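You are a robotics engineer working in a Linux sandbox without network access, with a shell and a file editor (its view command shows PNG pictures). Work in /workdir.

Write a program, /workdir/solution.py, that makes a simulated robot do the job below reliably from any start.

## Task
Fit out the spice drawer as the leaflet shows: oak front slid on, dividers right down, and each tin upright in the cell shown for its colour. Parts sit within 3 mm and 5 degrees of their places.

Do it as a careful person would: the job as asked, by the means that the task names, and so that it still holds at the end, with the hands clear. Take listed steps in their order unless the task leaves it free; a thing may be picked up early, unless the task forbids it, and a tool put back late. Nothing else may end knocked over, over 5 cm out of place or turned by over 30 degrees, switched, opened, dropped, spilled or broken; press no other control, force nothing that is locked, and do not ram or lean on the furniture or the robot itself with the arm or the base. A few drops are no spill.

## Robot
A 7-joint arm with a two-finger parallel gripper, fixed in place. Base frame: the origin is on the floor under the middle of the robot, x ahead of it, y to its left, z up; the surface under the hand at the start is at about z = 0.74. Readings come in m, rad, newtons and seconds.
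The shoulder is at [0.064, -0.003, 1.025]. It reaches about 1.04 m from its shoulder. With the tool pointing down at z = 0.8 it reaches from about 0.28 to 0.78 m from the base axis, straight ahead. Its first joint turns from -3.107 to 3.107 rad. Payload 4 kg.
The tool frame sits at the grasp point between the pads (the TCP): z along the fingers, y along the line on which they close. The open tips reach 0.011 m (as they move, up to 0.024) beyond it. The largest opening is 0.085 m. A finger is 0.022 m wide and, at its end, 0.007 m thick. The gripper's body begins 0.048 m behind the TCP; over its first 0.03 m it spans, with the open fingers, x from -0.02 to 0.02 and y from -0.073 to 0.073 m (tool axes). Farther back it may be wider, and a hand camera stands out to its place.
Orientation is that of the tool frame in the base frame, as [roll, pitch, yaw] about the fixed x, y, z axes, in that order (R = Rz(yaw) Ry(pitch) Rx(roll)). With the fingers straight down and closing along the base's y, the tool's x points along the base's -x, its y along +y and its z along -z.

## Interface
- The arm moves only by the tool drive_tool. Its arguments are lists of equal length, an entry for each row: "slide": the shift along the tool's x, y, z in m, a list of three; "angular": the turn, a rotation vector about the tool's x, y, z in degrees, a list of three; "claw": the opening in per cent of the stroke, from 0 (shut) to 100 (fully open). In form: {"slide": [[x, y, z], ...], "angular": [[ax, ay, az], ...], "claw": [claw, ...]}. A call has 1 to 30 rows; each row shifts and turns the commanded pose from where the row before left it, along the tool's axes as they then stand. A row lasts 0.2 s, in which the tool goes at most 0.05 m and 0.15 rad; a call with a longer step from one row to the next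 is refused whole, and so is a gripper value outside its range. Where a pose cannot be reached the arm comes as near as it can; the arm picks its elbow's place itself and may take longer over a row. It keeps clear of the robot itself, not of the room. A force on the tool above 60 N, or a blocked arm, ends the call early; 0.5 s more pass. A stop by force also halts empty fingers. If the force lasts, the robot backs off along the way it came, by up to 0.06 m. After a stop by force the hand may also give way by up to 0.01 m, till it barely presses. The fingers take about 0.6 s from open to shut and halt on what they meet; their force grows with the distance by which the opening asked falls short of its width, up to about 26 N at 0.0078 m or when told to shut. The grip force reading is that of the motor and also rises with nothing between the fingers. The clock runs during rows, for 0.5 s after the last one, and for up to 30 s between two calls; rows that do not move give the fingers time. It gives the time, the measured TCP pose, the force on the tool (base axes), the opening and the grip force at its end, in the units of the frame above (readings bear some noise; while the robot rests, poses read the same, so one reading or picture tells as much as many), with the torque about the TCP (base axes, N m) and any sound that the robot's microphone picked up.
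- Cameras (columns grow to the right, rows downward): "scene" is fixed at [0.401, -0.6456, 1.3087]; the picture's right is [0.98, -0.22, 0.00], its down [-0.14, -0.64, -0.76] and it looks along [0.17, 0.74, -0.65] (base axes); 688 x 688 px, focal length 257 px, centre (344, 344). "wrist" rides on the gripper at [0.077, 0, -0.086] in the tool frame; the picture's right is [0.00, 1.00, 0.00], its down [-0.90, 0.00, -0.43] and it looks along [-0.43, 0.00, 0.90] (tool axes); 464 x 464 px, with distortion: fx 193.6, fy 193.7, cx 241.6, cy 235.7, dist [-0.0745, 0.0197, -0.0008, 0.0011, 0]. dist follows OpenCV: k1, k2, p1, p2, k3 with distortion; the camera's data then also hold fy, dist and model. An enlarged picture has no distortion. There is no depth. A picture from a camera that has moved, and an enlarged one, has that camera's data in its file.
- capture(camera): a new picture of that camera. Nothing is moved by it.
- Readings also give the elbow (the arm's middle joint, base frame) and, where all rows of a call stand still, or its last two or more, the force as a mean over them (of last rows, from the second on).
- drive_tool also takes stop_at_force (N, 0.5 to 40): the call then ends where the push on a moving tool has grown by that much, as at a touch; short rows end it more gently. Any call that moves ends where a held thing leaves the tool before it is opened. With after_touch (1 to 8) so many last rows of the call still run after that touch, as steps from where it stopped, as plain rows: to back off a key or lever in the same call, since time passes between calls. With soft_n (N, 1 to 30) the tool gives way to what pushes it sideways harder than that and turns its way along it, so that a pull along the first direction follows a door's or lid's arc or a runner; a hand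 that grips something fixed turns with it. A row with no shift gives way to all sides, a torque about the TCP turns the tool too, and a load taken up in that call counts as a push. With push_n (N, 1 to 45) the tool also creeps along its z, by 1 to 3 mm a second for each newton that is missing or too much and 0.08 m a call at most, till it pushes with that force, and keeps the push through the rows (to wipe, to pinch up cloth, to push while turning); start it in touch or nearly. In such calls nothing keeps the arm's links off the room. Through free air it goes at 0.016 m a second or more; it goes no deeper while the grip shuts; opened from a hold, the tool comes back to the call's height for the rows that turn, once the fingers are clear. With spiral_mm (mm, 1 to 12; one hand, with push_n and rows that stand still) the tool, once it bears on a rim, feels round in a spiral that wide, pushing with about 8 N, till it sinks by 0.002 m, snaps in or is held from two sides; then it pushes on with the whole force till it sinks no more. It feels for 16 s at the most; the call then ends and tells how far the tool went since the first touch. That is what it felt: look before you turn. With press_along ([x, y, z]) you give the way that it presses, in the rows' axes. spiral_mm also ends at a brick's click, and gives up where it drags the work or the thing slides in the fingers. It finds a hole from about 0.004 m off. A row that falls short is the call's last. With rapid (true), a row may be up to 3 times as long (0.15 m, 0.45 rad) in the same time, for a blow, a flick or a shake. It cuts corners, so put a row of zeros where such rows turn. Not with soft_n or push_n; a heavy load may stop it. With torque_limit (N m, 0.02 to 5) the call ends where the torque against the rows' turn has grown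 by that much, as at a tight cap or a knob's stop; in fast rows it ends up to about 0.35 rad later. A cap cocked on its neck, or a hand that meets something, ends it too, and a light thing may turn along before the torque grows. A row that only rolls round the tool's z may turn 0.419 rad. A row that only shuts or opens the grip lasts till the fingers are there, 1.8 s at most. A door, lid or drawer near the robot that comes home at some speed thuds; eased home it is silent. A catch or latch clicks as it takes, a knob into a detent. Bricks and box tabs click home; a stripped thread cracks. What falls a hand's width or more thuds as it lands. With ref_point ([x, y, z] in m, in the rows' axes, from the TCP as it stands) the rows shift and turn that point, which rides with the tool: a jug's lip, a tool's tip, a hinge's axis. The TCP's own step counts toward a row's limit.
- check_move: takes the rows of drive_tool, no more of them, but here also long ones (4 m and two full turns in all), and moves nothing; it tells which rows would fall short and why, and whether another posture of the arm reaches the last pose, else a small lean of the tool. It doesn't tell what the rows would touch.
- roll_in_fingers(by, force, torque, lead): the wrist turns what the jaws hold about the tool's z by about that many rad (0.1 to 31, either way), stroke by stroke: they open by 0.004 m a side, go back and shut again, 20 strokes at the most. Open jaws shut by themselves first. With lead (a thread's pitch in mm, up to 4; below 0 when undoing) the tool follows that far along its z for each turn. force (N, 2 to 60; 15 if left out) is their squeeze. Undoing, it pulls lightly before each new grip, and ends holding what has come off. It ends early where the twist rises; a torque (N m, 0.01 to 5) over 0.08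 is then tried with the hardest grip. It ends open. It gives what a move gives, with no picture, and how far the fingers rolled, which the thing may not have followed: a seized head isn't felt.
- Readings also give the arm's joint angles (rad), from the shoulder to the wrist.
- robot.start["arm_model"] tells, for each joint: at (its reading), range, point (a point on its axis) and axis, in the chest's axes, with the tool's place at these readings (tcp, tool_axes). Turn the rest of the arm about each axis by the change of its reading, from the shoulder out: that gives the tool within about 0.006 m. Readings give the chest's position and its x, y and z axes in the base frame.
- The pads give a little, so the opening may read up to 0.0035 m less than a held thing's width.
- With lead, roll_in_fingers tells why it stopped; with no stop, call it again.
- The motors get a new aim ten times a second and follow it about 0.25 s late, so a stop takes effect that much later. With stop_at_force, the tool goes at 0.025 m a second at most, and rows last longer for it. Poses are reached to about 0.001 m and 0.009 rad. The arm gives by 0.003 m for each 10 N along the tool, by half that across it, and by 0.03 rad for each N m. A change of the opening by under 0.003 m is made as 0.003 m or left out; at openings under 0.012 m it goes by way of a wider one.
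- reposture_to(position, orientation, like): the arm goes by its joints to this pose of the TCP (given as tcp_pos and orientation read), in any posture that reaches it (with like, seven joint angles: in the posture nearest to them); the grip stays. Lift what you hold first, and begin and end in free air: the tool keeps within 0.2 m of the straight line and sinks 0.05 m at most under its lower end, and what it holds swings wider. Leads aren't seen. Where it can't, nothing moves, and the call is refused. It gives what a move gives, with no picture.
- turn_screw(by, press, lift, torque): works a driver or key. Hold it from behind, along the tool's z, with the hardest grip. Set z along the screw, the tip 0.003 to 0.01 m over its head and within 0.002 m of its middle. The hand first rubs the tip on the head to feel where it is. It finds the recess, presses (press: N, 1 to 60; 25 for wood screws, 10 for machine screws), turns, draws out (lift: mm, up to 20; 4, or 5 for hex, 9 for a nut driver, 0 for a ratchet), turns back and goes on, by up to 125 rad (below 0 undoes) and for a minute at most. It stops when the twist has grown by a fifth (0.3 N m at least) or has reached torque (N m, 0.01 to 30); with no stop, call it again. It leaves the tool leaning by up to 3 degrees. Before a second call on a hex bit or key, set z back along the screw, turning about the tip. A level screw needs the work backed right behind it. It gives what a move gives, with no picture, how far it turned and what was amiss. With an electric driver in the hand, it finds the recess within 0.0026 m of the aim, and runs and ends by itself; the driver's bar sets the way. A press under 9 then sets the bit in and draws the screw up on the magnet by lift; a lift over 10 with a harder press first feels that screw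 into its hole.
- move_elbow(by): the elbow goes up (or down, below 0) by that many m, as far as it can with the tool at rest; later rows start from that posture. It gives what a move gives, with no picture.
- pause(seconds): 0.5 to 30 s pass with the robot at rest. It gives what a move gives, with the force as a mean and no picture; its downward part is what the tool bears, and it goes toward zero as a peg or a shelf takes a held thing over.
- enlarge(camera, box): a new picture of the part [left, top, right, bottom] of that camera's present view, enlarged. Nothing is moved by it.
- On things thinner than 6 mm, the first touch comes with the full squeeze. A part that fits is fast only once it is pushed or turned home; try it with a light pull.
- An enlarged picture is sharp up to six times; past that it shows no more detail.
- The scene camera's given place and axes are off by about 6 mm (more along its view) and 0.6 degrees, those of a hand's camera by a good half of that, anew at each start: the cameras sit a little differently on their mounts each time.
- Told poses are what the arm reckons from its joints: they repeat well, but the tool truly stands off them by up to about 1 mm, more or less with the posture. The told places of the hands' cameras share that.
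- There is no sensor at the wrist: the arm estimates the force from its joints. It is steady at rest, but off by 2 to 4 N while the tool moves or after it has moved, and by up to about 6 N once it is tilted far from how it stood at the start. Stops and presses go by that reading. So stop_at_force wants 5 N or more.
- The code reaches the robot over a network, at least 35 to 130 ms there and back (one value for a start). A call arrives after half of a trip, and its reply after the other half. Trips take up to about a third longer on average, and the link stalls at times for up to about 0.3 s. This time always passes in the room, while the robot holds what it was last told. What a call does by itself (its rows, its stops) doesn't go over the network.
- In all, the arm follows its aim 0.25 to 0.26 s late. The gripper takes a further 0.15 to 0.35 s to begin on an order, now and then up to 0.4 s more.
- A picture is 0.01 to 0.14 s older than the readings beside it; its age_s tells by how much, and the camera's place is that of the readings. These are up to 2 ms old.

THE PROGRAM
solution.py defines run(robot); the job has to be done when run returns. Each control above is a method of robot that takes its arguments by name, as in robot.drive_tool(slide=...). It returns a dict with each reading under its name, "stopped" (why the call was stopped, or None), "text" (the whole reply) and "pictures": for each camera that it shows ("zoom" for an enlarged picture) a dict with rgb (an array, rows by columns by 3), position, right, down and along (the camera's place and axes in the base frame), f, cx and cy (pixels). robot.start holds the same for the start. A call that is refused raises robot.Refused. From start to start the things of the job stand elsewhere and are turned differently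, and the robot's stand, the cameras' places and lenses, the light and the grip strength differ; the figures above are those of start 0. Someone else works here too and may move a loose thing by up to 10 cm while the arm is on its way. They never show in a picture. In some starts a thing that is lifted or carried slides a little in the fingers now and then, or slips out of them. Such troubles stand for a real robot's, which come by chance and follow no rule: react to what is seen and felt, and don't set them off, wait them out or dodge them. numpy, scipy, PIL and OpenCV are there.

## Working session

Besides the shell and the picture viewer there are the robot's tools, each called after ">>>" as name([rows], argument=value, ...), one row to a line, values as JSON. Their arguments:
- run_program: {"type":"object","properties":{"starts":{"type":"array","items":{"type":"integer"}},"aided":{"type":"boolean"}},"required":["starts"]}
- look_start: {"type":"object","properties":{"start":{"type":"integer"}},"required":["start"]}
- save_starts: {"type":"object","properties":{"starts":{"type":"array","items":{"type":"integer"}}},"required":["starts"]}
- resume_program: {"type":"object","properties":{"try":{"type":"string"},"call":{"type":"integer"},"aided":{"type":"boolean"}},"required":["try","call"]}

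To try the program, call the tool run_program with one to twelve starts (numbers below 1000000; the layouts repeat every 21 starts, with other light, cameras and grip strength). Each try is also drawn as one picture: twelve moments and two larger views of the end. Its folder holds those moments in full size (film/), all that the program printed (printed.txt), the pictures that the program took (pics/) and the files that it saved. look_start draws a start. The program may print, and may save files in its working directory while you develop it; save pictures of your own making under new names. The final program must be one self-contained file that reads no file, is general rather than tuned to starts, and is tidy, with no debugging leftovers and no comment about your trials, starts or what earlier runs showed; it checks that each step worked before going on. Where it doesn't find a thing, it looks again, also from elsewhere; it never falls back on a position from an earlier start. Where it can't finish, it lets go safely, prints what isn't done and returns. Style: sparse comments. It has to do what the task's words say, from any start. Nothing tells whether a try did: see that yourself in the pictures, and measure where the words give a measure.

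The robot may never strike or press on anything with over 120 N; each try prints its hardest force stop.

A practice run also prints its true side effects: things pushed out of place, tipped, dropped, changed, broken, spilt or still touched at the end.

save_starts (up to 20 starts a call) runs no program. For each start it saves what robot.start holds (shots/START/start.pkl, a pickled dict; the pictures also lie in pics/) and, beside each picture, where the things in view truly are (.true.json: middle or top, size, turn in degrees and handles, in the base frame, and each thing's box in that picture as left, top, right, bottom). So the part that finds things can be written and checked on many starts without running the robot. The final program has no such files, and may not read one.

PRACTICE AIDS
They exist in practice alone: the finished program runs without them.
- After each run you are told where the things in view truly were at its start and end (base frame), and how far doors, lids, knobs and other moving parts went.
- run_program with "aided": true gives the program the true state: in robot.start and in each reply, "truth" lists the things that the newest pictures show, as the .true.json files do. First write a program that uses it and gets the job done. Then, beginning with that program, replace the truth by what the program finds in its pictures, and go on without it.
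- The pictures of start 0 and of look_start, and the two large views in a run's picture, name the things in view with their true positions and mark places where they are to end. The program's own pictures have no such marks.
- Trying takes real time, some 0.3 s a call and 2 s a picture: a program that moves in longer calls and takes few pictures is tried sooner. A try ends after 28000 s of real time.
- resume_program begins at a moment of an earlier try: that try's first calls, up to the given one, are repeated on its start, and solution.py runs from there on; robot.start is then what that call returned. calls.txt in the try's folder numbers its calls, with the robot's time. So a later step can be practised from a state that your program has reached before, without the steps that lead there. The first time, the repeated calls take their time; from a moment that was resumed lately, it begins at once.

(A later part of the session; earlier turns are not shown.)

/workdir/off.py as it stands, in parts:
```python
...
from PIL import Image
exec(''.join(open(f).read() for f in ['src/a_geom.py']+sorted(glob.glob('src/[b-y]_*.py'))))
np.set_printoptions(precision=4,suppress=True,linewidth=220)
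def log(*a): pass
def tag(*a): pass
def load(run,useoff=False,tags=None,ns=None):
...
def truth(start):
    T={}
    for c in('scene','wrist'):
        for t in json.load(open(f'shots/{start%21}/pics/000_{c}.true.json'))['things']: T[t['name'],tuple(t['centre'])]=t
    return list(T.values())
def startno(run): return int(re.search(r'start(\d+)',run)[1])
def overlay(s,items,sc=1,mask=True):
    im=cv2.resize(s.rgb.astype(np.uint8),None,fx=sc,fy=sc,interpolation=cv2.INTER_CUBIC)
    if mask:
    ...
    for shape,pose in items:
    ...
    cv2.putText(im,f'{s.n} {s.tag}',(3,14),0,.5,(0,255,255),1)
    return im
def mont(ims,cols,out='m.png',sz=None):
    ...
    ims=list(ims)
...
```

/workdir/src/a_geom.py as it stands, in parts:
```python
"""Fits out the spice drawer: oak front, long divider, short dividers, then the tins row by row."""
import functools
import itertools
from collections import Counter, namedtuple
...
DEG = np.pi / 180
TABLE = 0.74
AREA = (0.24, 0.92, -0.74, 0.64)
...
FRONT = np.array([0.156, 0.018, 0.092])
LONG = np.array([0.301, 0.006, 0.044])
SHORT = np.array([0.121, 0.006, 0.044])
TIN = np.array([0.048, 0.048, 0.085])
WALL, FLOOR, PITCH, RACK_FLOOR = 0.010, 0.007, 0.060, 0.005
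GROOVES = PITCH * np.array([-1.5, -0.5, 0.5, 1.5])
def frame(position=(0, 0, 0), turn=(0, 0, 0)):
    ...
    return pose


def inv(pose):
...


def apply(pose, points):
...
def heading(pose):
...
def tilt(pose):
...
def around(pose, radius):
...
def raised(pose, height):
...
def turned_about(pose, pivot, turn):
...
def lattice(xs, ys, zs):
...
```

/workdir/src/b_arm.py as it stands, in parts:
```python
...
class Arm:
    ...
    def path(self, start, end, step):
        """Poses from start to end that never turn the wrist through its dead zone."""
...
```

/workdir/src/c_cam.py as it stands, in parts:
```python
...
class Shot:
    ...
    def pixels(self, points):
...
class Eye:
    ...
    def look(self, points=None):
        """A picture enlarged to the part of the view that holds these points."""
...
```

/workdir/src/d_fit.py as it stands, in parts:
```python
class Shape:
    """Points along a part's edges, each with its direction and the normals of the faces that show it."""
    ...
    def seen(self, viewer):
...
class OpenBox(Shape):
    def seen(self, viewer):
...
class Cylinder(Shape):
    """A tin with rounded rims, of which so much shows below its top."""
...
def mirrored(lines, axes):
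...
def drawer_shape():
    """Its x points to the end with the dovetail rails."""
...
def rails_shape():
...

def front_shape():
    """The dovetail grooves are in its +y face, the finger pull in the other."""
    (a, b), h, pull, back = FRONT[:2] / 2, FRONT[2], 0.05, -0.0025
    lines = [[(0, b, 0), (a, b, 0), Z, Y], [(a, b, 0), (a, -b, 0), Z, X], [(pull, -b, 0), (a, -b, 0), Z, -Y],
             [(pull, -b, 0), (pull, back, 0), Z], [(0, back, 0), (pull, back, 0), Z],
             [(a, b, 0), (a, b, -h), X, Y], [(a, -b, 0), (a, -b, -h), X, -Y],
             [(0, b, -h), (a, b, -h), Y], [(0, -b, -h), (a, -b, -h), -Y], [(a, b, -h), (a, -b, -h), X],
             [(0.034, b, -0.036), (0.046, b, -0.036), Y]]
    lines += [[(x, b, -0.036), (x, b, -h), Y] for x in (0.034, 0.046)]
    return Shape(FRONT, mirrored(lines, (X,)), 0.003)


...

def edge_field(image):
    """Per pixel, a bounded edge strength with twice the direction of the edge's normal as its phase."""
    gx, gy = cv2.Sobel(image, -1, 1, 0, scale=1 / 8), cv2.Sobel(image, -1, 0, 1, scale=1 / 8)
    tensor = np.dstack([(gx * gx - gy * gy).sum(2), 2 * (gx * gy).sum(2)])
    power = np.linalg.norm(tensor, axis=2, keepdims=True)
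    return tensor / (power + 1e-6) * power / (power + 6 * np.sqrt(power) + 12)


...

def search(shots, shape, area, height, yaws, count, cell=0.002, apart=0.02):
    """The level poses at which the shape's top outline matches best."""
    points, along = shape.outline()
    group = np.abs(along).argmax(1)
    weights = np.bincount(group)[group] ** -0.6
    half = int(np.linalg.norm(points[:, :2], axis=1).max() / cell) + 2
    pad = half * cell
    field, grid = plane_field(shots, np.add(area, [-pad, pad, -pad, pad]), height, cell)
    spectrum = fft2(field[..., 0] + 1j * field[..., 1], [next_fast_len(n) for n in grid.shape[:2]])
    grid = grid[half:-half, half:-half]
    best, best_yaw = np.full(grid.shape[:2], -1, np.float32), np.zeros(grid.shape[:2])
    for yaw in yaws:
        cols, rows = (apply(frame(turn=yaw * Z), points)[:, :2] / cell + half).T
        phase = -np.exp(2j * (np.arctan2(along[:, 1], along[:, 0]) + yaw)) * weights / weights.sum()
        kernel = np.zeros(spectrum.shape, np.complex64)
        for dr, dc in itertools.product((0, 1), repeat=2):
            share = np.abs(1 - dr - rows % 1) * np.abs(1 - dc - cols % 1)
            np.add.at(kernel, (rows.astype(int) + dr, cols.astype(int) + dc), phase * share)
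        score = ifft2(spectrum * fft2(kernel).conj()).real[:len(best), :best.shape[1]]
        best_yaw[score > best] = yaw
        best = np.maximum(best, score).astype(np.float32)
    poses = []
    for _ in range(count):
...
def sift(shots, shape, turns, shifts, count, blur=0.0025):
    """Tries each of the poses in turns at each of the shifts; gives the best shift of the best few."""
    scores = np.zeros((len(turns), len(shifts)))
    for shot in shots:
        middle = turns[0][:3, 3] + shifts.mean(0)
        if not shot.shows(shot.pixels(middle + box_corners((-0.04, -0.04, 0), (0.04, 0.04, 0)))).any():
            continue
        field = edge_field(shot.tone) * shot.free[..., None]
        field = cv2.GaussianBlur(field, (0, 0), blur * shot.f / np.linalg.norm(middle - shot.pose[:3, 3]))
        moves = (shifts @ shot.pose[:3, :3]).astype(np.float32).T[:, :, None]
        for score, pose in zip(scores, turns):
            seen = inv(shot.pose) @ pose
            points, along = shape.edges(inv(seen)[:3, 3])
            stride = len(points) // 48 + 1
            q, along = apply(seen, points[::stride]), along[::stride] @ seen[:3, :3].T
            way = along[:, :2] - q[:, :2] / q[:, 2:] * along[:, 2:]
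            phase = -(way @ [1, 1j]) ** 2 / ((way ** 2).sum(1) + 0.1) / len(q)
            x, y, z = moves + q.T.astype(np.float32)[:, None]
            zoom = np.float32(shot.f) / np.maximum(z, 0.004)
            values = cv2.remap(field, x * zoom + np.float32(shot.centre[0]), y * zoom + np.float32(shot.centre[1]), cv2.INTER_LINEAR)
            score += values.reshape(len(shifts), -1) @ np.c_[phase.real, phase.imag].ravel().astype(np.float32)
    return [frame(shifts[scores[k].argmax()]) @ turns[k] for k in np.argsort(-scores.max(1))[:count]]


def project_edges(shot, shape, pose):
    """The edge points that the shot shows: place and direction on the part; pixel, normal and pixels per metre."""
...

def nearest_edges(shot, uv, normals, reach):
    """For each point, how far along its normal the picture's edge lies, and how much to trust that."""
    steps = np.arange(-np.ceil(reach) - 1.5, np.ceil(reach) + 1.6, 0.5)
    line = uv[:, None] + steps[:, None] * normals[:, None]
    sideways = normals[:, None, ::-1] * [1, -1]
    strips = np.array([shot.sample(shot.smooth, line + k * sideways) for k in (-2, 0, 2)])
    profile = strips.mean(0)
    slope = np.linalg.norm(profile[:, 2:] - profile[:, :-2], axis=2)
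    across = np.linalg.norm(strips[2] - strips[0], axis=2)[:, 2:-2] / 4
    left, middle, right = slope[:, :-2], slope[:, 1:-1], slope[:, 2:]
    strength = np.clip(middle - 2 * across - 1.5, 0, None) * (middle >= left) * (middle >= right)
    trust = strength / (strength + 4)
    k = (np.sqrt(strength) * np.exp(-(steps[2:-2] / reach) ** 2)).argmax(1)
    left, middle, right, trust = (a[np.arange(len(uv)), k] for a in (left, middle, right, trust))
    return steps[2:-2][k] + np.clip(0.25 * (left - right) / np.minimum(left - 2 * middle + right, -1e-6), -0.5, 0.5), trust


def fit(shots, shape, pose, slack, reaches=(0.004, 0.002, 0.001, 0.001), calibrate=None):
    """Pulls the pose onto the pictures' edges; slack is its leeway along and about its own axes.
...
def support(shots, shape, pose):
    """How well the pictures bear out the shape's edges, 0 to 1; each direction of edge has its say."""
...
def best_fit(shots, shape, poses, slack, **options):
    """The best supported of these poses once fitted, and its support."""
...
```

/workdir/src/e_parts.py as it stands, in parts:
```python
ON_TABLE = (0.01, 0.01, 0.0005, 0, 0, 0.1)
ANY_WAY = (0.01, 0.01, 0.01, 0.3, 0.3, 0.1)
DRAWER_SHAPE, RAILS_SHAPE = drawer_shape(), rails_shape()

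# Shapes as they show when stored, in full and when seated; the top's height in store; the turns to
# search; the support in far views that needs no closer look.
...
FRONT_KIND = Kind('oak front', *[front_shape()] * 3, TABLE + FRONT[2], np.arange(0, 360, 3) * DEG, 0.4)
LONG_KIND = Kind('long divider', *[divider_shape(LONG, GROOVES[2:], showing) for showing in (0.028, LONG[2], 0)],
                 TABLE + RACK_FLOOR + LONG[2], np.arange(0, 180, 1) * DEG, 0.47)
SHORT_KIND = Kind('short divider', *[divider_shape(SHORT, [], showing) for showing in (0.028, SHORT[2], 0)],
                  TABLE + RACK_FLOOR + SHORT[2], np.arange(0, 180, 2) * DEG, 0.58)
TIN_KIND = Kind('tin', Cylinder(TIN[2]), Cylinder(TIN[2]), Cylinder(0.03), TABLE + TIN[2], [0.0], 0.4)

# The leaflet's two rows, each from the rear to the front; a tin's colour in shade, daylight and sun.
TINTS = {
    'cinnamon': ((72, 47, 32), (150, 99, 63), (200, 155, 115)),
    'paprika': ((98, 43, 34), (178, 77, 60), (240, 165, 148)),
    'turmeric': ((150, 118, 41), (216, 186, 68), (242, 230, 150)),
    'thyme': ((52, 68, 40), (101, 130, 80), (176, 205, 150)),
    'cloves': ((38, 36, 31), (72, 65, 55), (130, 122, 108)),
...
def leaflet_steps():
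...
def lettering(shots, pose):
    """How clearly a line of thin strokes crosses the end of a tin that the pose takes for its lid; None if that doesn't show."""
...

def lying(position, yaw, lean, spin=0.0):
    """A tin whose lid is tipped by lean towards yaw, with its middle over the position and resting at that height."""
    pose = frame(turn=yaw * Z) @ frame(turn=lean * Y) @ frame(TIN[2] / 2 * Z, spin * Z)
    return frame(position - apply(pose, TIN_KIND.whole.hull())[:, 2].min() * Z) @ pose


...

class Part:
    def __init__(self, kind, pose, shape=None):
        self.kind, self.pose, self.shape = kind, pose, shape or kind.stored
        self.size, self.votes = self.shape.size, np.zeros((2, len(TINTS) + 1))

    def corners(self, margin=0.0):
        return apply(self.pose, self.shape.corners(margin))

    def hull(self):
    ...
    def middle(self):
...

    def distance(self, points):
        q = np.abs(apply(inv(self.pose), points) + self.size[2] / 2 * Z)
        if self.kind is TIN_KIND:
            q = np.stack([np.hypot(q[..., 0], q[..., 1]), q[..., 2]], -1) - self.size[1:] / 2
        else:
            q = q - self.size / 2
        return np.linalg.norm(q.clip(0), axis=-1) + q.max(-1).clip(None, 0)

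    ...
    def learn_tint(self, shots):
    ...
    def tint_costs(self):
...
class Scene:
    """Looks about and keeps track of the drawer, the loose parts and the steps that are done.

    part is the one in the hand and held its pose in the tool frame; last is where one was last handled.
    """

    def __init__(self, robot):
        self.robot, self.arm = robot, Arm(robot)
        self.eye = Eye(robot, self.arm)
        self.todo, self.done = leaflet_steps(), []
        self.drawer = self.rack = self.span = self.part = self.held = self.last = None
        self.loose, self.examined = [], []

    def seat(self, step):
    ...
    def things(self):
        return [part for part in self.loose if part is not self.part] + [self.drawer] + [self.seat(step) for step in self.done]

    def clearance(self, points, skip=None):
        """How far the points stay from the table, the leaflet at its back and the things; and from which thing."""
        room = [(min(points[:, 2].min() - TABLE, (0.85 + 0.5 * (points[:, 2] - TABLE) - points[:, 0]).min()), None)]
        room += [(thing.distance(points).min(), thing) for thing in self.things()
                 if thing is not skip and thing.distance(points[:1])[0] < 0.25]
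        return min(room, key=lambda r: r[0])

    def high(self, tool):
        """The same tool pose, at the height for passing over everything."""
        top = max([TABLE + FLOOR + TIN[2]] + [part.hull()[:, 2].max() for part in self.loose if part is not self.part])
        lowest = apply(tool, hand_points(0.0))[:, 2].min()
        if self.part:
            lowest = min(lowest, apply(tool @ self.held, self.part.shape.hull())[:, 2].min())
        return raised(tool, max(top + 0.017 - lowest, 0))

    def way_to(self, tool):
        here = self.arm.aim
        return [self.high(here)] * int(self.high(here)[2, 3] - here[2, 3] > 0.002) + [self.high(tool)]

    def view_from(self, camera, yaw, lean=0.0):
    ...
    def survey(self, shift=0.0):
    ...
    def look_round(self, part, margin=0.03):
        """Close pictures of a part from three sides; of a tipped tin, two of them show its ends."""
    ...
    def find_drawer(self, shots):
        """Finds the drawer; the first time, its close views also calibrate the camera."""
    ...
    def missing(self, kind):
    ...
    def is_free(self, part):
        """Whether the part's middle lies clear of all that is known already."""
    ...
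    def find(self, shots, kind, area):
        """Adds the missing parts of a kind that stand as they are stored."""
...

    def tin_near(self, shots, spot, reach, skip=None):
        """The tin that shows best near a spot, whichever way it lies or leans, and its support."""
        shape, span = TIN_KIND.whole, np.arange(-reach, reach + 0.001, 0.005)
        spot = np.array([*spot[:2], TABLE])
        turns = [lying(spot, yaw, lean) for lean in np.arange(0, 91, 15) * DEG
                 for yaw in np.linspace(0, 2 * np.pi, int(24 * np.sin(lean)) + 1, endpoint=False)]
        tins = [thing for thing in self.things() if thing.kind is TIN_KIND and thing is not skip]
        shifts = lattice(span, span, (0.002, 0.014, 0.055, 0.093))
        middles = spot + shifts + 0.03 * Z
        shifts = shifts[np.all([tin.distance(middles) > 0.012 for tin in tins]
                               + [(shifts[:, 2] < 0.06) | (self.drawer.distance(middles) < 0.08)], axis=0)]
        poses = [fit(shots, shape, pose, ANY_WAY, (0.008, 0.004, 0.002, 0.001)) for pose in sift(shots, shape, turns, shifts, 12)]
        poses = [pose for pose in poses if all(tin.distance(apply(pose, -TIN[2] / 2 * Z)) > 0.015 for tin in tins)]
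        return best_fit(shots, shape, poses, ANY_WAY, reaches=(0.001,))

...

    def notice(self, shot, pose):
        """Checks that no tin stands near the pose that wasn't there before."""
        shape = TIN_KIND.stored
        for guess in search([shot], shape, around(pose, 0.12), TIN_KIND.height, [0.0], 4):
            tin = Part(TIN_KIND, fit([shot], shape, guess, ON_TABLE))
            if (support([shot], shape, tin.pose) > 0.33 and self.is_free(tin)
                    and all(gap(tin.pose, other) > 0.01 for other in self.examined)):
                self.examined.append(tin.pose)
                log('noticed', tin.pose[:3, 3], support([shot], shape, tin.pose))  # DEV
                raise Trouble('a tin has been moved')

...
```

View /workdir/m.png

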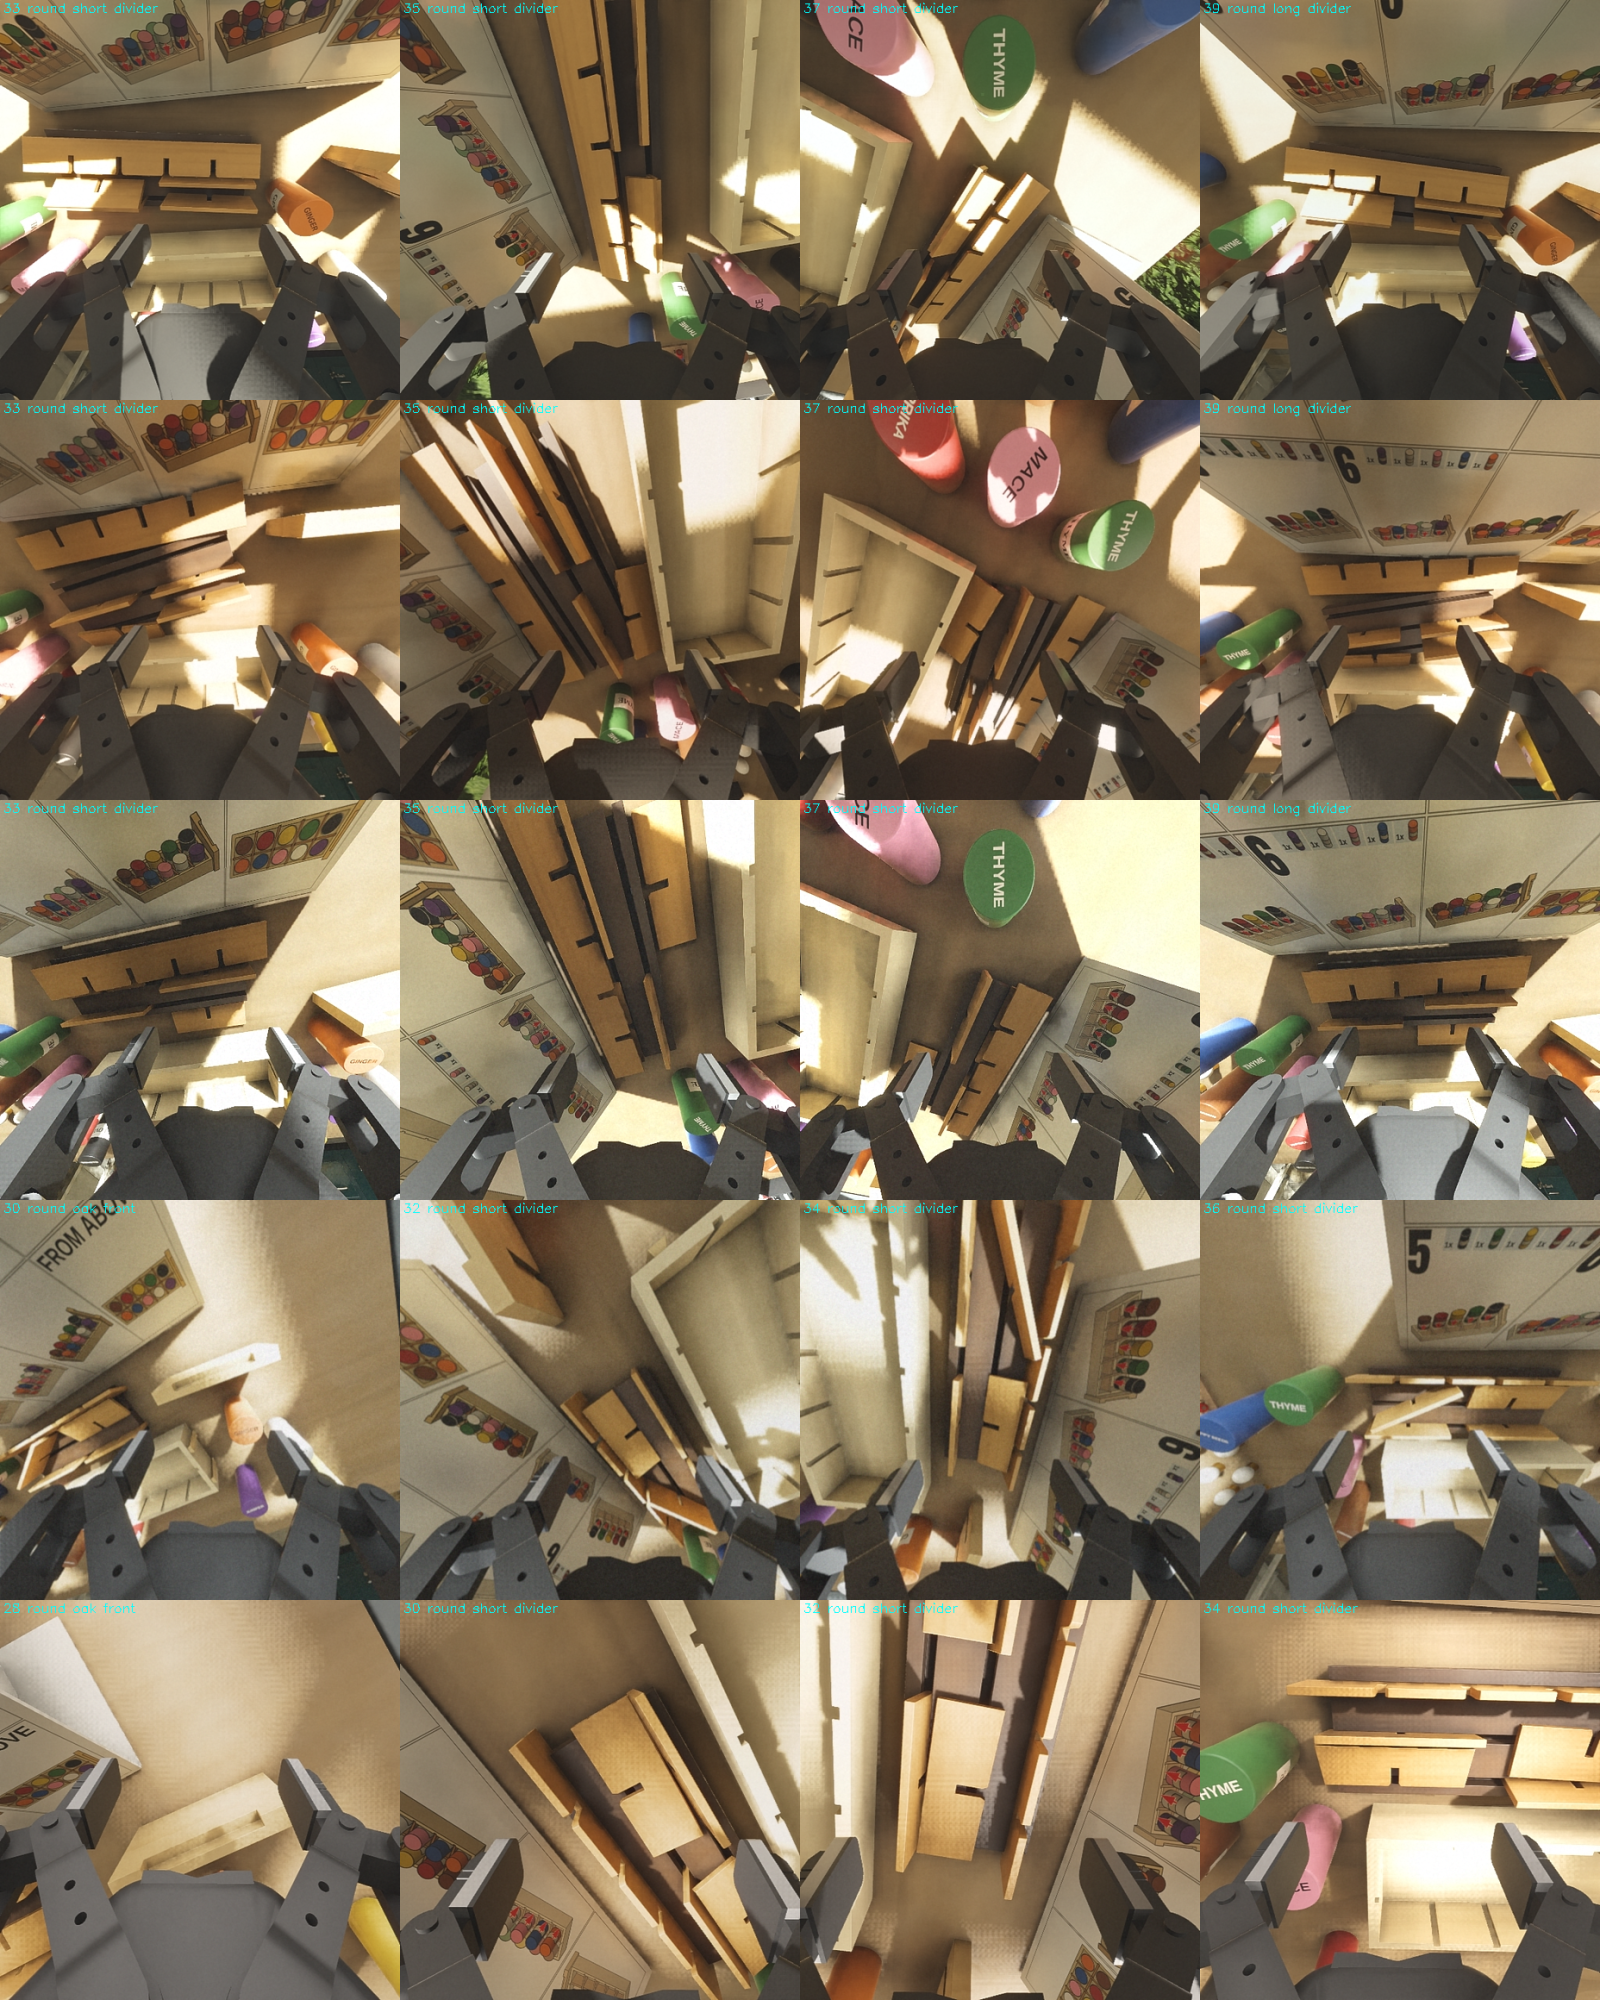

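```bash
cd /workdir; python3 - <<'E'
p='src/d_fit.py'; s=open(p).read()
a=s.index('def front_shape():'); b=s.index('def edge_field(')
s=s[:a]+'''def front_marks():
    """The dovetail grooves are in the front's +y face, the finger pull in the other."""
    b, h, (pull, _, deep) = FRONT[1] / 2, FRONT[2], PULL
    lines = [[(0.034, b, -0.036), (0.046, b, -0.036), Y]] + [[(x, b, -0.036), (x, b, -h), Y] for x in (0.034, 0.046)]
    return mirrored(lines + [[(pull / 2, -b, 0), (pull / 2, -b, -deep), -Y], [(0, -b, -deep), (pull / 2, -b, -deep), -Y]], (X,))


def front_shape():
    (a, b), h, pull, back = FRONT[:2] / 2, FRONT[2], PULL[0] / 2, PULL[1] - FRONT[1] / 2
    lines = [[(0, b, 0), (a, b, 0), Z, Y], [(a, b, 0), (a, -b, 0), Z, X], [(pull, -b, 0), (a, -b, 0), Z, -Y],
             [(pull, -b, 0), (pull, back, 0), Z], [(0, back, 0), (pull, back, 0), Z, -Y],
             [(a, b, 0), (a, b, -h), X, Y], [(a, -b, 0), (a, -b, -h), X, -Y],
             [(0, b, -h), (a, b, -h), Y, -Z], [(0, -b, -h), (a, -b, -h), -Y, -Z], [(a, b, -h), (a, -b, -h), X, -Z]]
    return Shape(FRONT, mirrored(lines, (X,)) + front_marks(), 0.003)


def divider_marks(slots):
    """The long divider's slots are open at the top, a short one's single slot at the bottom."""
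    b, h, g = LONG[1] / 2, LONG[2], 0.0034
    lines = [[(x + s * g, b, -0.004 if x else 0.004 - h), (x + s * g, b, -h / 2), Y] for x in slots for s in (-1, 1) if x + s * g > 0]
    return mirrored(lines, (X, Y))


def divider_shape(size, slots, showing):
    """A divider of which so much shows below its top."""
    (a, b), h, mouth = size[:2] / 2, size[2], 0.005
    ends = [0] + [x + s * mouth for x in slots for s in (-1, 1) if x] + [a]
    lines = [[(x0, b, 0), (x1, b, 0), Z, Y] for x0, x1 in zip(ends[::2], ends[1::2])]
    lines += [[(x, 0, 0), (x, b, 0), Z] for x in ends[1:]]
    if showing:
        lines += [[(a, b, 0), (a, b, -showing), X, Y]]
    if showing >= h:
        lines += [[(0, b, -h), (a, b, -h), Y, -Z], [(a, 0, -h), (a, b, -h), X, -Z]]
    return Shape(size, mirrored(lines, (X, Y)) + divider_marks([x for x in slots if showing >= (h / 2 if x else h)]), 0.003)


'''+s[b:]
s=s.replace("""            stride = len(points) // 48 + 1
            q, along = apply(seen, points[::stride]), along[::stride] @ seen[:3, :3].T
""","""            chosen = np.searchsorted(np.cumsum(balance(along)), np.arange(0.5, 48) / 48)
            q, along = apply(seen, points[chosen]), along[chosen] @ seen[:3, :3].T
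""")
s=s.replace("""def search(shots,""",'''def balance(along):
    """Weights for edge points that keep the long edges from outvoting the short ones."""
    group = np.abs(along).argmax(1)
    weights = np.bincount(group)[group] ** -0.6
    return weights / weights.sum()


def search(shots,''')
s=s.replace("""    group = np.abs(along).argmax(1)
    weights = np.bincount(group)[group] ** -0.6
    half""","""    half""").replace("* weights / weights.sum()\n        kernel","* balance(along)\n        kernel")
open(p,'w').write(s)
p='src/a_geom.py'; s=open(p).read()
s=s.replace("LONG = np","PULL = np.array([0.100, 0.0065, 0.012])\nRACK = np.array([0.257, 0.108, 0.018])\nLONG = np")
open(p,'w').write(s)
p='src/e_parts.py'; s=open(p).read()
s=s.replace("divider_shape(SHORT, [], showing)","divider_shape(SHORT, [0], showing)")
open(p,'w').write(s)
E
cat > t15.py <<'E'
from off import *
import copy
def resting(shape,position,turn):
    pose = turn @ frame(shape.size[2] / 2 * Z)
    return frame(position - apply(pose, shape.hull())[:, 2].min() * Z) @ pose
MARKS={'oak front':Shape(FRONT,front_marks(),0.002),'long divider':Shape(LONG,divider_marks(GROOVES[2:]),0.002),'short divider':Shape(SHORT,divider_marks([0]),0.002)}
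def near(shots,kind,spot,reach,known,hide=True):
    shape=kind.whole; step=0.016/shape.size[0]; spot=np.array([*spot[:2],TABLE])
    turns=[resting(shape,spot,frame(turn=yaw*Z)@frame(turn=pitch*Y)@frame(turn=roll*X)) for yaw in np.arange(0,np.pi,step) for pitch in (0,step,-step) for roll in np.arange(-75,91,15)*DEG]
    span=np.arange(-reach,reach+0.001,0.005); shifts=lattice(span,span,(0.002,0.018))
    sh=[copy.copy(s) for s in shots]
    if hide:
      for s in sh:
        s.free=s.free.copy()
        for k in known: cv2.fillConvexPoly(s.free,cv2.convexHull(np.clip(s.pixels(k.hull()),-2e4,2e4).astype(np.int32)),0)
    poses=[fit(sh,shape,p,ANY_WAY,(0.008,0.004,0.002,0.001)) for p in sift(sh,shape,turns,shifts,16)]
    sc=[support(sh,shape,p) for p in poses]
    pose=poses[np.argmax(sc)]
    flips=[turned_about(pose,apply(pose,-shape.size[2]/2*Z),np.pi*pose[:3,:3]@a) for a in (0*X,X,Y,Z)]
    m=[support(sh,MARKS[kind.name],f) for f in flips]
    pose=fit(sh,shape,flips[np.argmax(m)],ANY_WAY,(0.002,0.001))
    return pose,support(sh,shape,pose),np.round(m,2),np.round(sorted(sc)[::-1][:6],2)
KN={'oak drawer front':FRONT_KIND,'long divider':LONG_KIND,'short divider':SHORT_KIND}
ims=[]
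for run in sys.argv[1:]:
    S,eye=load('runs/'+run,True); sv=[s for s in S if s.tag=='survey'][-8:]; R=[s for s in S if s.tag.startswith('round') and s.n>sv[-1].n]
    T={}
    for s in S:
        if s.n>=sv[0].n:
            for t in s.rec['truth'] or []: T[t['name'],tuple(np.round(t['centre'],2))]=t
    T=list(T.values()); known=[];fallen=[]
    for t in T:
        kind=KN.get(t['name'],TIN_KIND if 'tin' in t['name'] else None)
        if kind is None: continue
        if t['tilt']<12 and t['foot_top_z'][0]<0.75: known.append(Part(kind,frame(np.array(t['centre'])+kind.whole.size[2]/2*Z,(t['yaw']+90*(kind is FRONT_KIND))*DEG*Z)))
        elif kind is not TIN_KIND: fallen.append((kind,t))
    for kind,t in fallen:
        c=np.array(t['centre']); print(run,kind.name,c,t['yaw'],t['tilt'],t['foot_top_z'])
        G=[R[i:i+3] for i in range(0,len(R),3) if kind.name in R[i].tag]
        g=min(G,key=lambda g:np.linalg.norm(np.mean([s.pose[:3,3] for s in g],0)[:2]-c[:2]))
        for nm,shots in (('far',sv),('close',g)):
          for hide in (1,):
            t0=time.time(); pose,sc,m,scs=near(shots,kind,c+[0.02,-0.015,0],0.06,known,hide)
            mid=apply(pose,-kind.whole.size[2]/2*Z)
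            print('   ',nm,hide,np.round((mid-c)*1e3,1),'yaw %.0f tilt %.0f'%(heading(pose)/DEG,tilt(pose)/DEG),'sup %.2f'%sc,m,scs,'%.0fs'%(time.time()-t0),flush=True)
        ims.append(overlay(g[0],[(kind.whole,pose)],mask=False))
mont(ims,4,sz=464,out='m_%s.png'%sys.argv[1][-2:])
E
export OMP_NUM_THREADS=1; python3 t15.py 021_start1 021_start6 022_start2 > o1.txt 2>&1 & python3 t15.py 021_start7 021_start8 022_start10 > o2.txt 2>&1; wait; cat o1.txt o2.txt
```

```text
021_start1 long divider [0.771 0.032 0.766] -95.0 68 [0.755, 0.778]
    far 1 [ 0.8 -0.1  0.4] yaw -95 tilt 68 sup 0.64 [0.9  0.05 0.05 0.9 ] [0.64 0.64 0.64 0.64 0.64 0.64] 31s
    close 1 [ 0.7  0.1 -0.2] yaw 85 tilt 67 sup 0.67 [0.85 0.04 0.04 0.85] [0.67 0.67 0.67 0.67 0.67 0.67] 21s
021_start1 short divider [ 0.71  -0.049  0.78 ] -96.0 0 [0.758, 0.802]
    far 1 [0.2 0.2 0.8] yaw 84 tilt 0 sup 0.60 [0.49 0.14 0.14 0.49] [0.6  0.59 0.58 0.32 0.31 0.29] 11s
    close 1 [ 0.2  0.6 -0. ] yaw 84 tilt 1 sup 0.64 [0.4  0.05 0.05 0.4 ] [0.64 0.44 0.41 0.37 0.35 0.3 ] 7s
021_start1 short divider [0.731 0.102 0.776] -95.0 41 [0.757, 0.794]
    far 1 [49.2 19.2 -9.5] yaw 84 tilt 112 sup 0.49 [0.04 0.78 0.78 0.04] [0.45 0.35 0.33 0.3  0.3  0.3 ] 10s
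    close 1 [-1.9  0.   0.8] yaw -95 tilt 48 sup 0.59 [0.68 0.08 0.08 0.68] [0.59 0.57 0.57 0.56 0.48 0.48] 9s
021_start6 long divider [0.807 0.03  0.754] -84.0 91 [0.74, 0.768]
    far 1 [-0.3  1.2 -1.1] yaw -84 tilt 91 sup 0.61 [0.85 0.03 0.03 0.85] [0.61 0.61 0.61 0.61 0.58 0.49] 28s
    close 1 [-0.7  1.1 -1.3] yaw 96 tilt 91 sup 0.62 [0.83 0.03 0.03 0.83] [0.62 0.62 0.62 0.62 0.62 0.62] 20s
021_start6 short divider [ 0.713 -0.061  0.78 ] -79.0 0 [0.758, 0.802]
    far 1 [-0.5  1.5 -0.8] yaw 101 tilt 0 sup 0.69 [0.5  0.04 0.04 0.5 ] [0.69 0.68 0.68 0.35 0.34 0.32] 8s
    close 1 [-0.9  1.1 -1. ] yaw 101 tilt 0 sup 0.58 [0.39 0.05 0.05 0.39] [0.58 0.34 0.34 0.32 0.3  0.27] 5s
021_start6 short divider [0.656 0.077 0.758] -90.0 116 [0.74, 0.777]
    far 1 [ 0.3  1.8 -2. ] yaw 90 tilt 110 sup 0.40 [0.13 0.54 0.54 0.13] [0.36 0.36 0.36 0.36 0.36 0.35] 15s
    close 1 [-0.5  1.5 -0.7] yaw 90 tilt 116 sup 0.58 [0.07 0.79 0.79 0.07] [0.5  0.5  0.44 0.41 0.4  0.34] 6s
022_start2 oak front [ 0.727 -0.31   0.749] 8.0 90 [0.74, 0.758]
    far 1 [-1.  -0.6  0.8] yaw 97 tilt 89 sup 0.33 [0.08 0.37 0.04 0.03] [0.28 0.28 0.26 0.24 0.23 0.23] 11s
    close 1 [-0.3 -0.2 -0.3] yaw 97 tilt 94 sup 0.58 [0.06 0.69 0.03 0.03] [0.36 0.34 0.34 0.32 0.29 0.28] 9s
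022_start2 short divider [0.705 0.063 0.78 ] -92.0 0 [0.758, 0.802]
    far 1 [ 0.1 -0.4 -2.5] yaw -92 tilt 0 sup 0.65 [0.47 0.04 0.04 0.47] [0.65 0.65 0.65 0.39 0.38 0.37] 13s
    close 1 [38.3 -0.1 -2.2] yaw 87 tilt 0 sup 0.59 [0.46 0.06 0.06 0.46] [0.59 0.57 0.56 0.41 0.32 0.31] 8s
022_start2 short divider [0.743 0.063 0.78 ] -92.0 0 [0.758, 0.802]
    far 1 [-37.9  -0.5  -2.6] yaw -92 tilt 0 sup 0.65 [0.5  0.05 0.05 0.5 ] [0.65 0.65 0.49 0.42 0.38 0.35] 13s
    close 1 [-0.  -0.6 -2.5] yaw 88 tilt 0 sup 0.64 [0.39 0.08 0.08 0.39] [0.64 0.64 0.64 0.61 0.54 0.34] 7s
021_start7 long divider [ 0.788 -0.055  0.766] -90.0 90 [0.757, 0.775]
    far 1 [ 0.2  0.4 -0.6] yaw -90 tilt 90 sup 0.59 [0.88 0.03 0.03 0.88] [0.59 0.59 0.59 0.59 0.59 0.58] 31s
    close 1 [ 0.2  0.3 -0.2] yaw 90 tilt 90 sup 0.70 [0.88 0.05 0.05 0.88] [0.71 0.71 0.7  0.7  0.7  0.7 ] 21s
021_start7 short divider [ 0.679 -0.112  0.743] -91.0 90 [0.74, 0.746]
    far 1 [ 0.7  0.6 -0.3] yaw -91 tilt 87 sup 0.57 [0.84 0.07 0.07 0.84] [0.56 0.52 0.5  0.5  0.48 0.48] 14s
    close 1 [0.6 0.5 1.4] yaw -91 tilt 84 sup 0.45 [0.78 0.06 0.06 0.78] [0.54 0.53 0.51 0.51 0.47 0.46] 10s
021_start7 short divider [0.782 0.026 0.761] -91.0 90 [0.758, 0.764]
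    far 1 [5.9 9.3 8.4] yaw 90 tilt 90 sup 0.42 [0.88 0.03 0.03 0.88] [0.43 0.43 0.42 0.42 0.39 0.38] 19s
    close 1 [5.9 9.4 8.3] yaw 90 tilt 91 sup 0.47 [0.86 0.03 0.03 0.86] [0.47 0.46 0.46 0.44 0.44 0.43] 8s
021_start8 short divider [ 0.728 -0.139  0.767] -91.0 69 [0.756, 0.777]
    far 1 [-0.1 -1.   0.3] yaw -91 tilt 70 sup 0.56 [0.83 0.03 0.03 0.83] [0.59 0.58 0.57 0.57 0.56 0.56] 17s
    close 1 [ 0.1 -0.9 -0. ] yaw 89 tilt 69 sup 0.73 [0.8  0.03 0.03 0.8 ] [0.73 0.73 0.73 0.73 0.73 0.72] 7s
021_start8 short divider [0.72 0.   0.78] -64.0 0 [0.758, 0.802]
    far 1 [-0.7 -1.5  1.8] yaw 115 tilt 1 sup 0.60 [0.38 0.04 0.04 0.38] [0.6  0.38 0.33 0.31 0.28 0.26] 8s
    close 1 [-0.2 -0.8  0.3] yaw 116 tilt 0 sup 0.67 [0.32 0.07 0.07 0.32] [0.67 0.62 0.42 0.39 0.29 0.28] 6s
022_start10 short divider [0.685 0.027 0.767] -89.0 67 [0.755, 0.778]
    far 1 [ 0.7 -0.3 -1.4] yaw 91 tilt 68 sup 0.67 [0.73 0.05 0.05 0.73] [0.68 0.68 0.68 0.68 0.68 0.67] 11s
    close 1 [ 0.9 -0.6 -1.2] yaw 91 tilt 68 sup 0.58 [0.8  0.05 0.05 0.8 ] [0.58 0.58 0.58 0.58 0.57 0.57] 7s
022_start10 short divider [ 0.698 -0.13   0.761] -92.0 90 [0.758, 0.764]
    far 1 [ 0.3 -0.5 -1.2] yaw -91 tilt 91 sup 0.69 [0.88 0.07 0.07 0.88] [0.7  0.7  0.7  0.67 0.64 0.64] 8s
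    close 1 [ 0.2 -0.6 -0.9] yaw 89 tilt 92 sup 0.57 [0.86 0.06 0.06 0.86] [0.58 0.57 0.57 0.56 0.55 0.53] 8s
```

```bash
cd /workdir; python3 - <<'E'
import re
p='src/a_geom.py'; s=open(p).read()
s=s.replace("import functools\n","import copy\nimport functools\n")
open(p,'w').write(s)

p='src/d_fit.py'; s=open(p).read()
s=s.replace('''def nearest_edges(''','''def without(shot, things):
    """A copy of the shot with the edges of these things masked out."""
    masked = copy.copy(shot)
    masked.free = shot.free.copy()
    for thing in things:
        _, _, uv, _, scale = project_edges(shot, thing.shape, thing.pose)
        for centre, radius in zip(np.round(uv).astype(int).tolist(), np.ceil(0.002 * scale).astype(int).tolist()):
            cv2.circle(masked.free, centre, radius, 0, -1)
    return masked


def nearest_edges(''')
s=s.replace('''def front_marks():''','''def rack_shape():
    a, b = RACK[:2] / 2
    return Shape(RACK, mirrored([[(0, b, 0), (a, b, 0), Z], [(a, 0, 0), (a, b, 0), Z]], (X, Y)), 0.004)


def front_marks():''')
open(p,'w').write(s)

p='src/e_parts.py'; s=open(p).read()
a=s.index('# Shapes as they show'); b=s.index("# The leaflet's two rows")
s=s[:a]+'''# Shapes as they show when stored, in full and when seated; the edges that tell which way round a board is;
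# the top's height in store; the turns to search; the support in far views that needs no closer look.
Kind = namedtuple('Kind', 'name stored whole seated marks height yaws sure')


def divider_kind(name, size, slots, turn, sure):
    shapes = [divider_shape(size, slots, showing) for showing in (0.028, size[2], 0)]
    marks = Shape(size, divider_marks(slots), 0.002)
    return Kind(name, *shapes, marks, TABLE + RACK_FLOOR + size[2], np.arange(0, 180, turn) * DEG, sure)


FRONT_KIND = Kind('oak front', *[front_shape()] * 3, Shape(FRONT, front_marks(), 0.002),
                  TABLE + FRONT[2], np.arange(0, 360, 3) * DEG, 0.4)
LONG_KIND = divider_kind('long divider', LONG, GROOVES[2:], 1, 0.47)
SHORT_KIND = divider_kind('short divider', SHORT, [0], 2, 0.58)
TIN_KIND = Kind('tin', Cylinder(TIN[2]), Cylinder(TIN[2]), Cylinder(0.03), None, TABLE + TIN[2], [0.0], 0.4)
KINDS = TIN_KIND, FRONT_KIND, LONG_KIND, SHORT_KIND

'''+s[b:]
s=s.replace("DRAWER_SHAPE, RAILS_SHAPE = drawer_shape(), rails_shape()","DRAWER_SHAPE, RAILS_SHAPE, RACK_SHAPE = drawer_shape(), rails_shape(), rack_shape()")
a=s.index('def lying('); b=s.index('class Part:')
s=s[:a]+'''def resting(shape, position, turn):
    """A part turned that way, with its middle over the position and its lowest point at that height."""
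    pose = frame(turn=turn[:3, :3]) @ frame(shape.size[2] / 2 * Z)
    return frame(position - apply(pose, shape.hull())[:, 2].min() * Z) @ pose


def attitudes(kind):
    """The ways in which a part may lie or lean, but for turning it over."""
    if kind is TIN_KIND:
        angles = [(yaw, lean, 0) for lean in np.arange(0, 91, 15) * DEG
                  for yaw in np.linspace(0, 2 * np.pi, int(24 * np.sin(lean)) + 1, endpoint=False)]
    else:
        step = 0.016 / kind.whole.size[0]
        angles = lattice(np.arange(0, np.pi, step), (0, step, -step), np.arange(-75, 91, 15) * DEG)
    return list(Rotation.from_euler('ZYX', angles).as_matrix())


'''+s[b:]
s=s.replace('''    def distance(self, points):
        q = np.abs''','''    def flipped(self, axis):
        return turned_about(self.pose, self.middle(), np.pi * self.pose[:3, :3] @ axis)

    def distance(self, points):
        q = np.abs''')
s=s.replace('''    part is the one in the hand and held its pose in the tool frame; last is where one was last handled.
''','''    part is the one in the hand and held its pose in the tool frame; lost are parts as they were last known.
''')
s=s.replace('''        self.drawer = self.rack = self.span = self.part = self.held = self.last = None
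        self.loose, self.examined = [], []''','''        self.drawer = self.rack = self.span = self.part = self.held = None
        self.loose, self.lost, self.examined = [], [], []''')
s=s.replace('''        return [part for part in self.loose if part is not self.part] + [self.drawer] + [self.seat(step) for step in self.done]
''','''        things = self.loose + [self.drawer, self.rack] + [self.seat(step) for step in self.done]
        return [thing for thing in things if thing and thing is not self.part]
''')
a=s.index('    def clearance('); b=s.index('    def high(')
s=s[:a]+'''    def clearance(self, points, skip=None):
        """How far the points stay from the table, the leaflet at its back and the things; and from which thing.

        The heights of table and rack are well known, so they need less of a margin.
        """
        room = [(min(points[:, 2].min() - TABLE + 0.008, (0.85 + 0.5 * (points[:, 2] - TABLE) - points[:, 0]).min()), None)]
        room += [(thing.distance(points + 0.008 * Z * (thing is self.rack)).min(), thing) for thing in self.things()
                 if thing is not skip and thing.distance(points[:1])[0] < 0.35]
        return min(room, key=lambda r: r[0])

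'''+s[b:]
s=s.replace('''        here = self.arm.aim
        return [self.high(here)] * int(self.high(here)[2, 3] - here[2, 3] > 0.002) + [self.high(tool)]
''','''        here = self.high(self.arm.aim)
        return [here] * int(here[2, 3] - self.arm.aim[2, 3] > 0.002) + [self.high(p) for p in self.arm.path(here, self.high(tool), 0.038)]
''')
a=s.index('    def tin_near('); b=s.index('    def notice(')
s=s[:a]+'''    def squared(self, shots, part):
        """The part's pose and support if it is taken to rest squarely on the table or on the rack."""
        shape, up = part.kind.whole, part.pose[2, :3]
        own = np.round(up / np.abs(up).max() / 1.99)
        turn = frame(turn=np.cross(part.pose[:3, :3] @ own, Z)) @ part.pose
        turn = frame(turn=np.cross(turn[:3, :3] @ own, Z)) @ turn
        poses = [resting(shape, np.r_[part.middle()[:2], TABLE + level], turn) for level in (0, RACK[2])]
        poses = [pose for pose in poses if np.abs(apply(pose, shape.hull()) - part.hull()).max() < 0.01]
        return best_fit(shots, shape, poses, np.r_[0.01 * (own == 0), 0.1 * (own != 0)])

    def part_near(self, shots, former, reach):
        """The part of that kind that shows best near the former one, whichever way it lies or leans, and its support."""
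        kind, shape, span = former.kind, former.kind.whole, np.arange(-reach, reach + 0.001, 0.005)
        things = [thing for thing in self.things() if thing is not former]
        shots, spot = [without(shot, things) for shot in shots], np.r_[former.middle()[:2], TABLE]
        shifts = lattice(span, span, (0.002, 0.016, 0.055, 0.093))
        shifts = shifts[np.min([thing.distance(spot + shifts) for thing in things], axis=0) < np.where(shifts[:, 2] < 0.02, 1, 0.04)]
        turns = [resting(shape, spot, turn) for turn in attitudes(kind) + [former.pose]]
        poses = [fit(shots, shape, pose, ANY_WAY, (0.008, 0.004, 0.002, 0.001)) for pose in sift(shots, shape, turns, shifts, 16)]
        part = Part(kind, max(poses + [fit(shots, shape, former.pose, ANY_WAY)], key=lambda pose: support(shots, shape, pose)), shape)
        if kind is TIN_KIND:
            ends = [part.pose, part.flipped(Y)]
            marks = [lettering(shots, end) for end in ends]
            part.pose = ends[np.argmax([0.025 + 0.002 * end[2, 2] if mark is None else mark for end, mark in zip(ends, marks)])]
        else:
            part.pose = max((part.flipped(axis) for axis in (0 * X, X, Y, Z)), key=lambda pose: support(shots, kind.marks, pose))
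        part.pose, score = best_fit(shots, shape, [part.pose], ANY_WAY, reaches=(0.002, 0.001))
        pose, square = self.squared(shots, part)
        log('near', kind.name, part.middle(), round(heading(part.pose) / DEG), round(tilt(part.pose) / DEG), 'support %.2f square %.2f' % (score, square), kind.marks and round(support(shots, kind.marks, part.pose), 2))  # DEV
        if square > 0.9 * score:
            part.pose, score = pose, max(square, score)
        if kind.marks:
            score = min(score, 2 * support(shots, kind.marks, part.pose))
        return part, score * all(thing.distance(part.middle()) > shape.size[1] / 4 for thing in things if thing.kind)

    def examine(self, part):
        """Looks closely at a part that is not as it was stored, to see how it lies; False if it isn't there."""
        shots = self.look_round(part, 0.04)
        found, score = self.part_near(shots, part, 0.04)
        if score > 0.3:
            part.pose, part.shape = found.pose, found.shape
            if part.kind is TIN_KIND:
                part.learn_tint(shots)
        return score > 0.3

    def find_fallen(self, shots):
        """Adds missing parts that have fallen, searching where parts were lost, and for tins all over the table."""
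        spots = lattice(np.arange(0.4, 0.9, 0.15), np.arange(-0.525, 0.55, 0.15), [TIN_KIND.height])
        places = [part for part in self.lost if self.is_free(part)] + [Part(TIN_KIND, frame(spot)) for spot in spots]
        for former in places:
            while self.missing(former.kind):
                part, score = self.part_near(shots, former, 0.08 if former.kind is TIN_KIND else 0.1)
                if score < 0.3 and former.kind is not TIN_KIND:
                    part, score = self.part_near(self.look_round(former, 0.08), former, 0.1)
                if score < 0.3 or not self.examine(part):
                    break
                self.loose.append(part)

    def find_rack(self):
        """The long divider is stored in the rack's last row, the short ones in the other two."""
        long, shorts = ([part.pose for part in self.loose if part.kind is kind] for kind in (LONG_KIND, SHORT_KIND))
        if long and shorts and not self.rack:
            side = np.sign(apply(inv(long[0]), shorts[0][:3, 3])[1])
            self.rack = Part(None, long[0] @ frame((0, side * 0.038, TABLE + RACK[2] - long[0][2, 3])), RACK_SHAPE)

    def take_stock(self):
        """Finds the drawer and all that is still to go in, looking again from elsewhere for what is missing."""
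        self.lost += [part for part in self.loose if part not in self.lost]
        self.loose, shots = [], []
        for shift in (0.0, -0.12):
            shots += self.survey(shift)
            self.find_drawer(shots)
            for kind in filter(self.missing, KINDS):
                near = self.rack or next((part for part in self.loose if part.kind is LONG_KIND), None)
                self.find(shots, kind, around(near.pose, 0.25) if near and kind is SHORT_KIND else AREA)
            self.find_rack()
            self.find_fallen(shots)
            if not any(map(self.missing, KINDS)):
                break
        self.lost = [part for part in self.lost if self.missing(part.kind) and self.is_free(part)]
        ys = [thing.pose[1, 3] for thing in self.things()]
        self.span = self.span or (min(ys), max(ys))
        for p in self.loose: log('  part', p.kind.name, p.pose[:3, 3], round(heading(p.pose) / DEG, 1), round(tilt(p.pose) / DEG), list(TINTS)[p.tint_costs().argmin()] if p.kind is TIN_KIND else '')  # DEV

'''+s[b:]
open(p,'w').write(s)
E
cat > t15.py <<'E'
from off import *
import off
off.log=lambda *a: print('        ',*a)
KN={'oak drawer front':FRONT_KIND,'long divider':LONG_KIND,'short divider':SHORT_KIND}
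for run in sys.argv[1:]:
    S,eye=load('runs/'+run,True); sv=[s for s in S if s.tag=='survey'][-8:]; R=[s for s in S if s.tag.startswith('round') and s.n>sv[-1].n]
    T={}
    for s in S:
        if s.n>=sv[0].n:
            for t in s.rec['truth'] or []: T[t['name'],tuple(np.round(t['centre'],2))]=t
    T=list(T.values()); known=[];fallen=[]
    for t in T:
        kind=KN.get(t['name'],TIN_KIND if 'tin' in t['name'] else None)
        if kind is None: continue
        if t['tilt']<12 and t['foot_top_z'][0]<0.75: known.append(Part(kind,frame(np.array(t['centre'])+kind.whole.size[2]/2*Z,(t['yaw']+90*(kind is FRONT_KIND))*DEG*Z)))
        elif kind is not TIN_KIND: fallen.append((kind,t))
    sc=Scene.__new__(Scene); sc.done=[];sc.part=sc.rack=None; sc.todo=leaflet_steps()
    l=[l for l in open('runs/'+run+'/log.txt') if l.startswith('drawer [')][0]; v=[float(x) for x in re.findall(r'-?\d+\.\d*',l)]
    sc.drawer=Part(None,frame(v[:3],v[3]*DEG*Z),DRAWER_SHAPE)
    sc.loose=[Part(KN[t['name']],frame(np.array(t['centre'])+0.022*Z,t['yaw']*DEG*Z)) for t in truth(startno(run)) if 'divider' in t['name']]; sc.find_rack()
    sc.loose=[]
    for kind in (FRONT_KIND,LONG_KIND,SHORT_KIND):
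        poses = search(sv, kind.stored, around(sc.rack.pose,0.25) if kind is SHORT_KIND else AREA, kind.height, kind.yaws, 7)
        P=[fit(sv, kind.stored, pose, ON_TABLE) for pose in poses]
        print(run,'find',kind.name,[(np.round(p[:3,3],3).tolist(),round(support(sv,kind.stored,p),2)) for p in P if support(sv,kind.stored,p)>kind.sure/2.5])
    sc.loose=known
    for kind,t in fallen:
        c=np.array(t['centre']); print(run,kind.name,c,t['yaw'],t['tilt'],t['foot_top_z'])
        G=[R[i:i+3] for i in range(0,len(R),3) if kind.name in R[i].tag]
        g=min(G,key=lambda g:np.linalg.norm(np.mean([s.pose[:3,3] for s in g],0)[:2]-c[:2]))
        part=Part(kind,frame(c+[0.02,-0.015,0.05]))
        for nm,shots,reach in (('far',sv,0.07),('close',g,0.04)):
            t0=time.time(); part,s=sc.part_near(shots,part,reach)
            print('   ',nm,np.round((part.middle()-c)*1e3,1),'yaw %.0f tilt %.0f'%(heading(part.pose)/DEG,tilt(part.pose)/DEG),'sup %.2f'%s,'%.0fs'%(time.time()-t0),flush=True)
        sc.loose.append(part)
    print('  nothing there:')
    for kind in (SHORT_KIND,FRONT_KIND): print('   ',kind.name,sc.part_near(sv,Part(kind,raised(sc.rack.pose,0.1)@frame((0,0.04,0))),0.1)[1],flush=True)
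E
export OMP_NUM_THREADS=1; python3 t15.py 021_start1 021_start6 022_start2 > o1.txt 2>&1 & python3 t15.py 021_start7 021_start8 022_start10 > o2.txt 2>&1; wait; cat o1.txt o2.txt | cut -c1-230
```

```text
Still running in the background as job /tmp/bash_jobs.1000/15b5f19ce436 (pid 5675).
```

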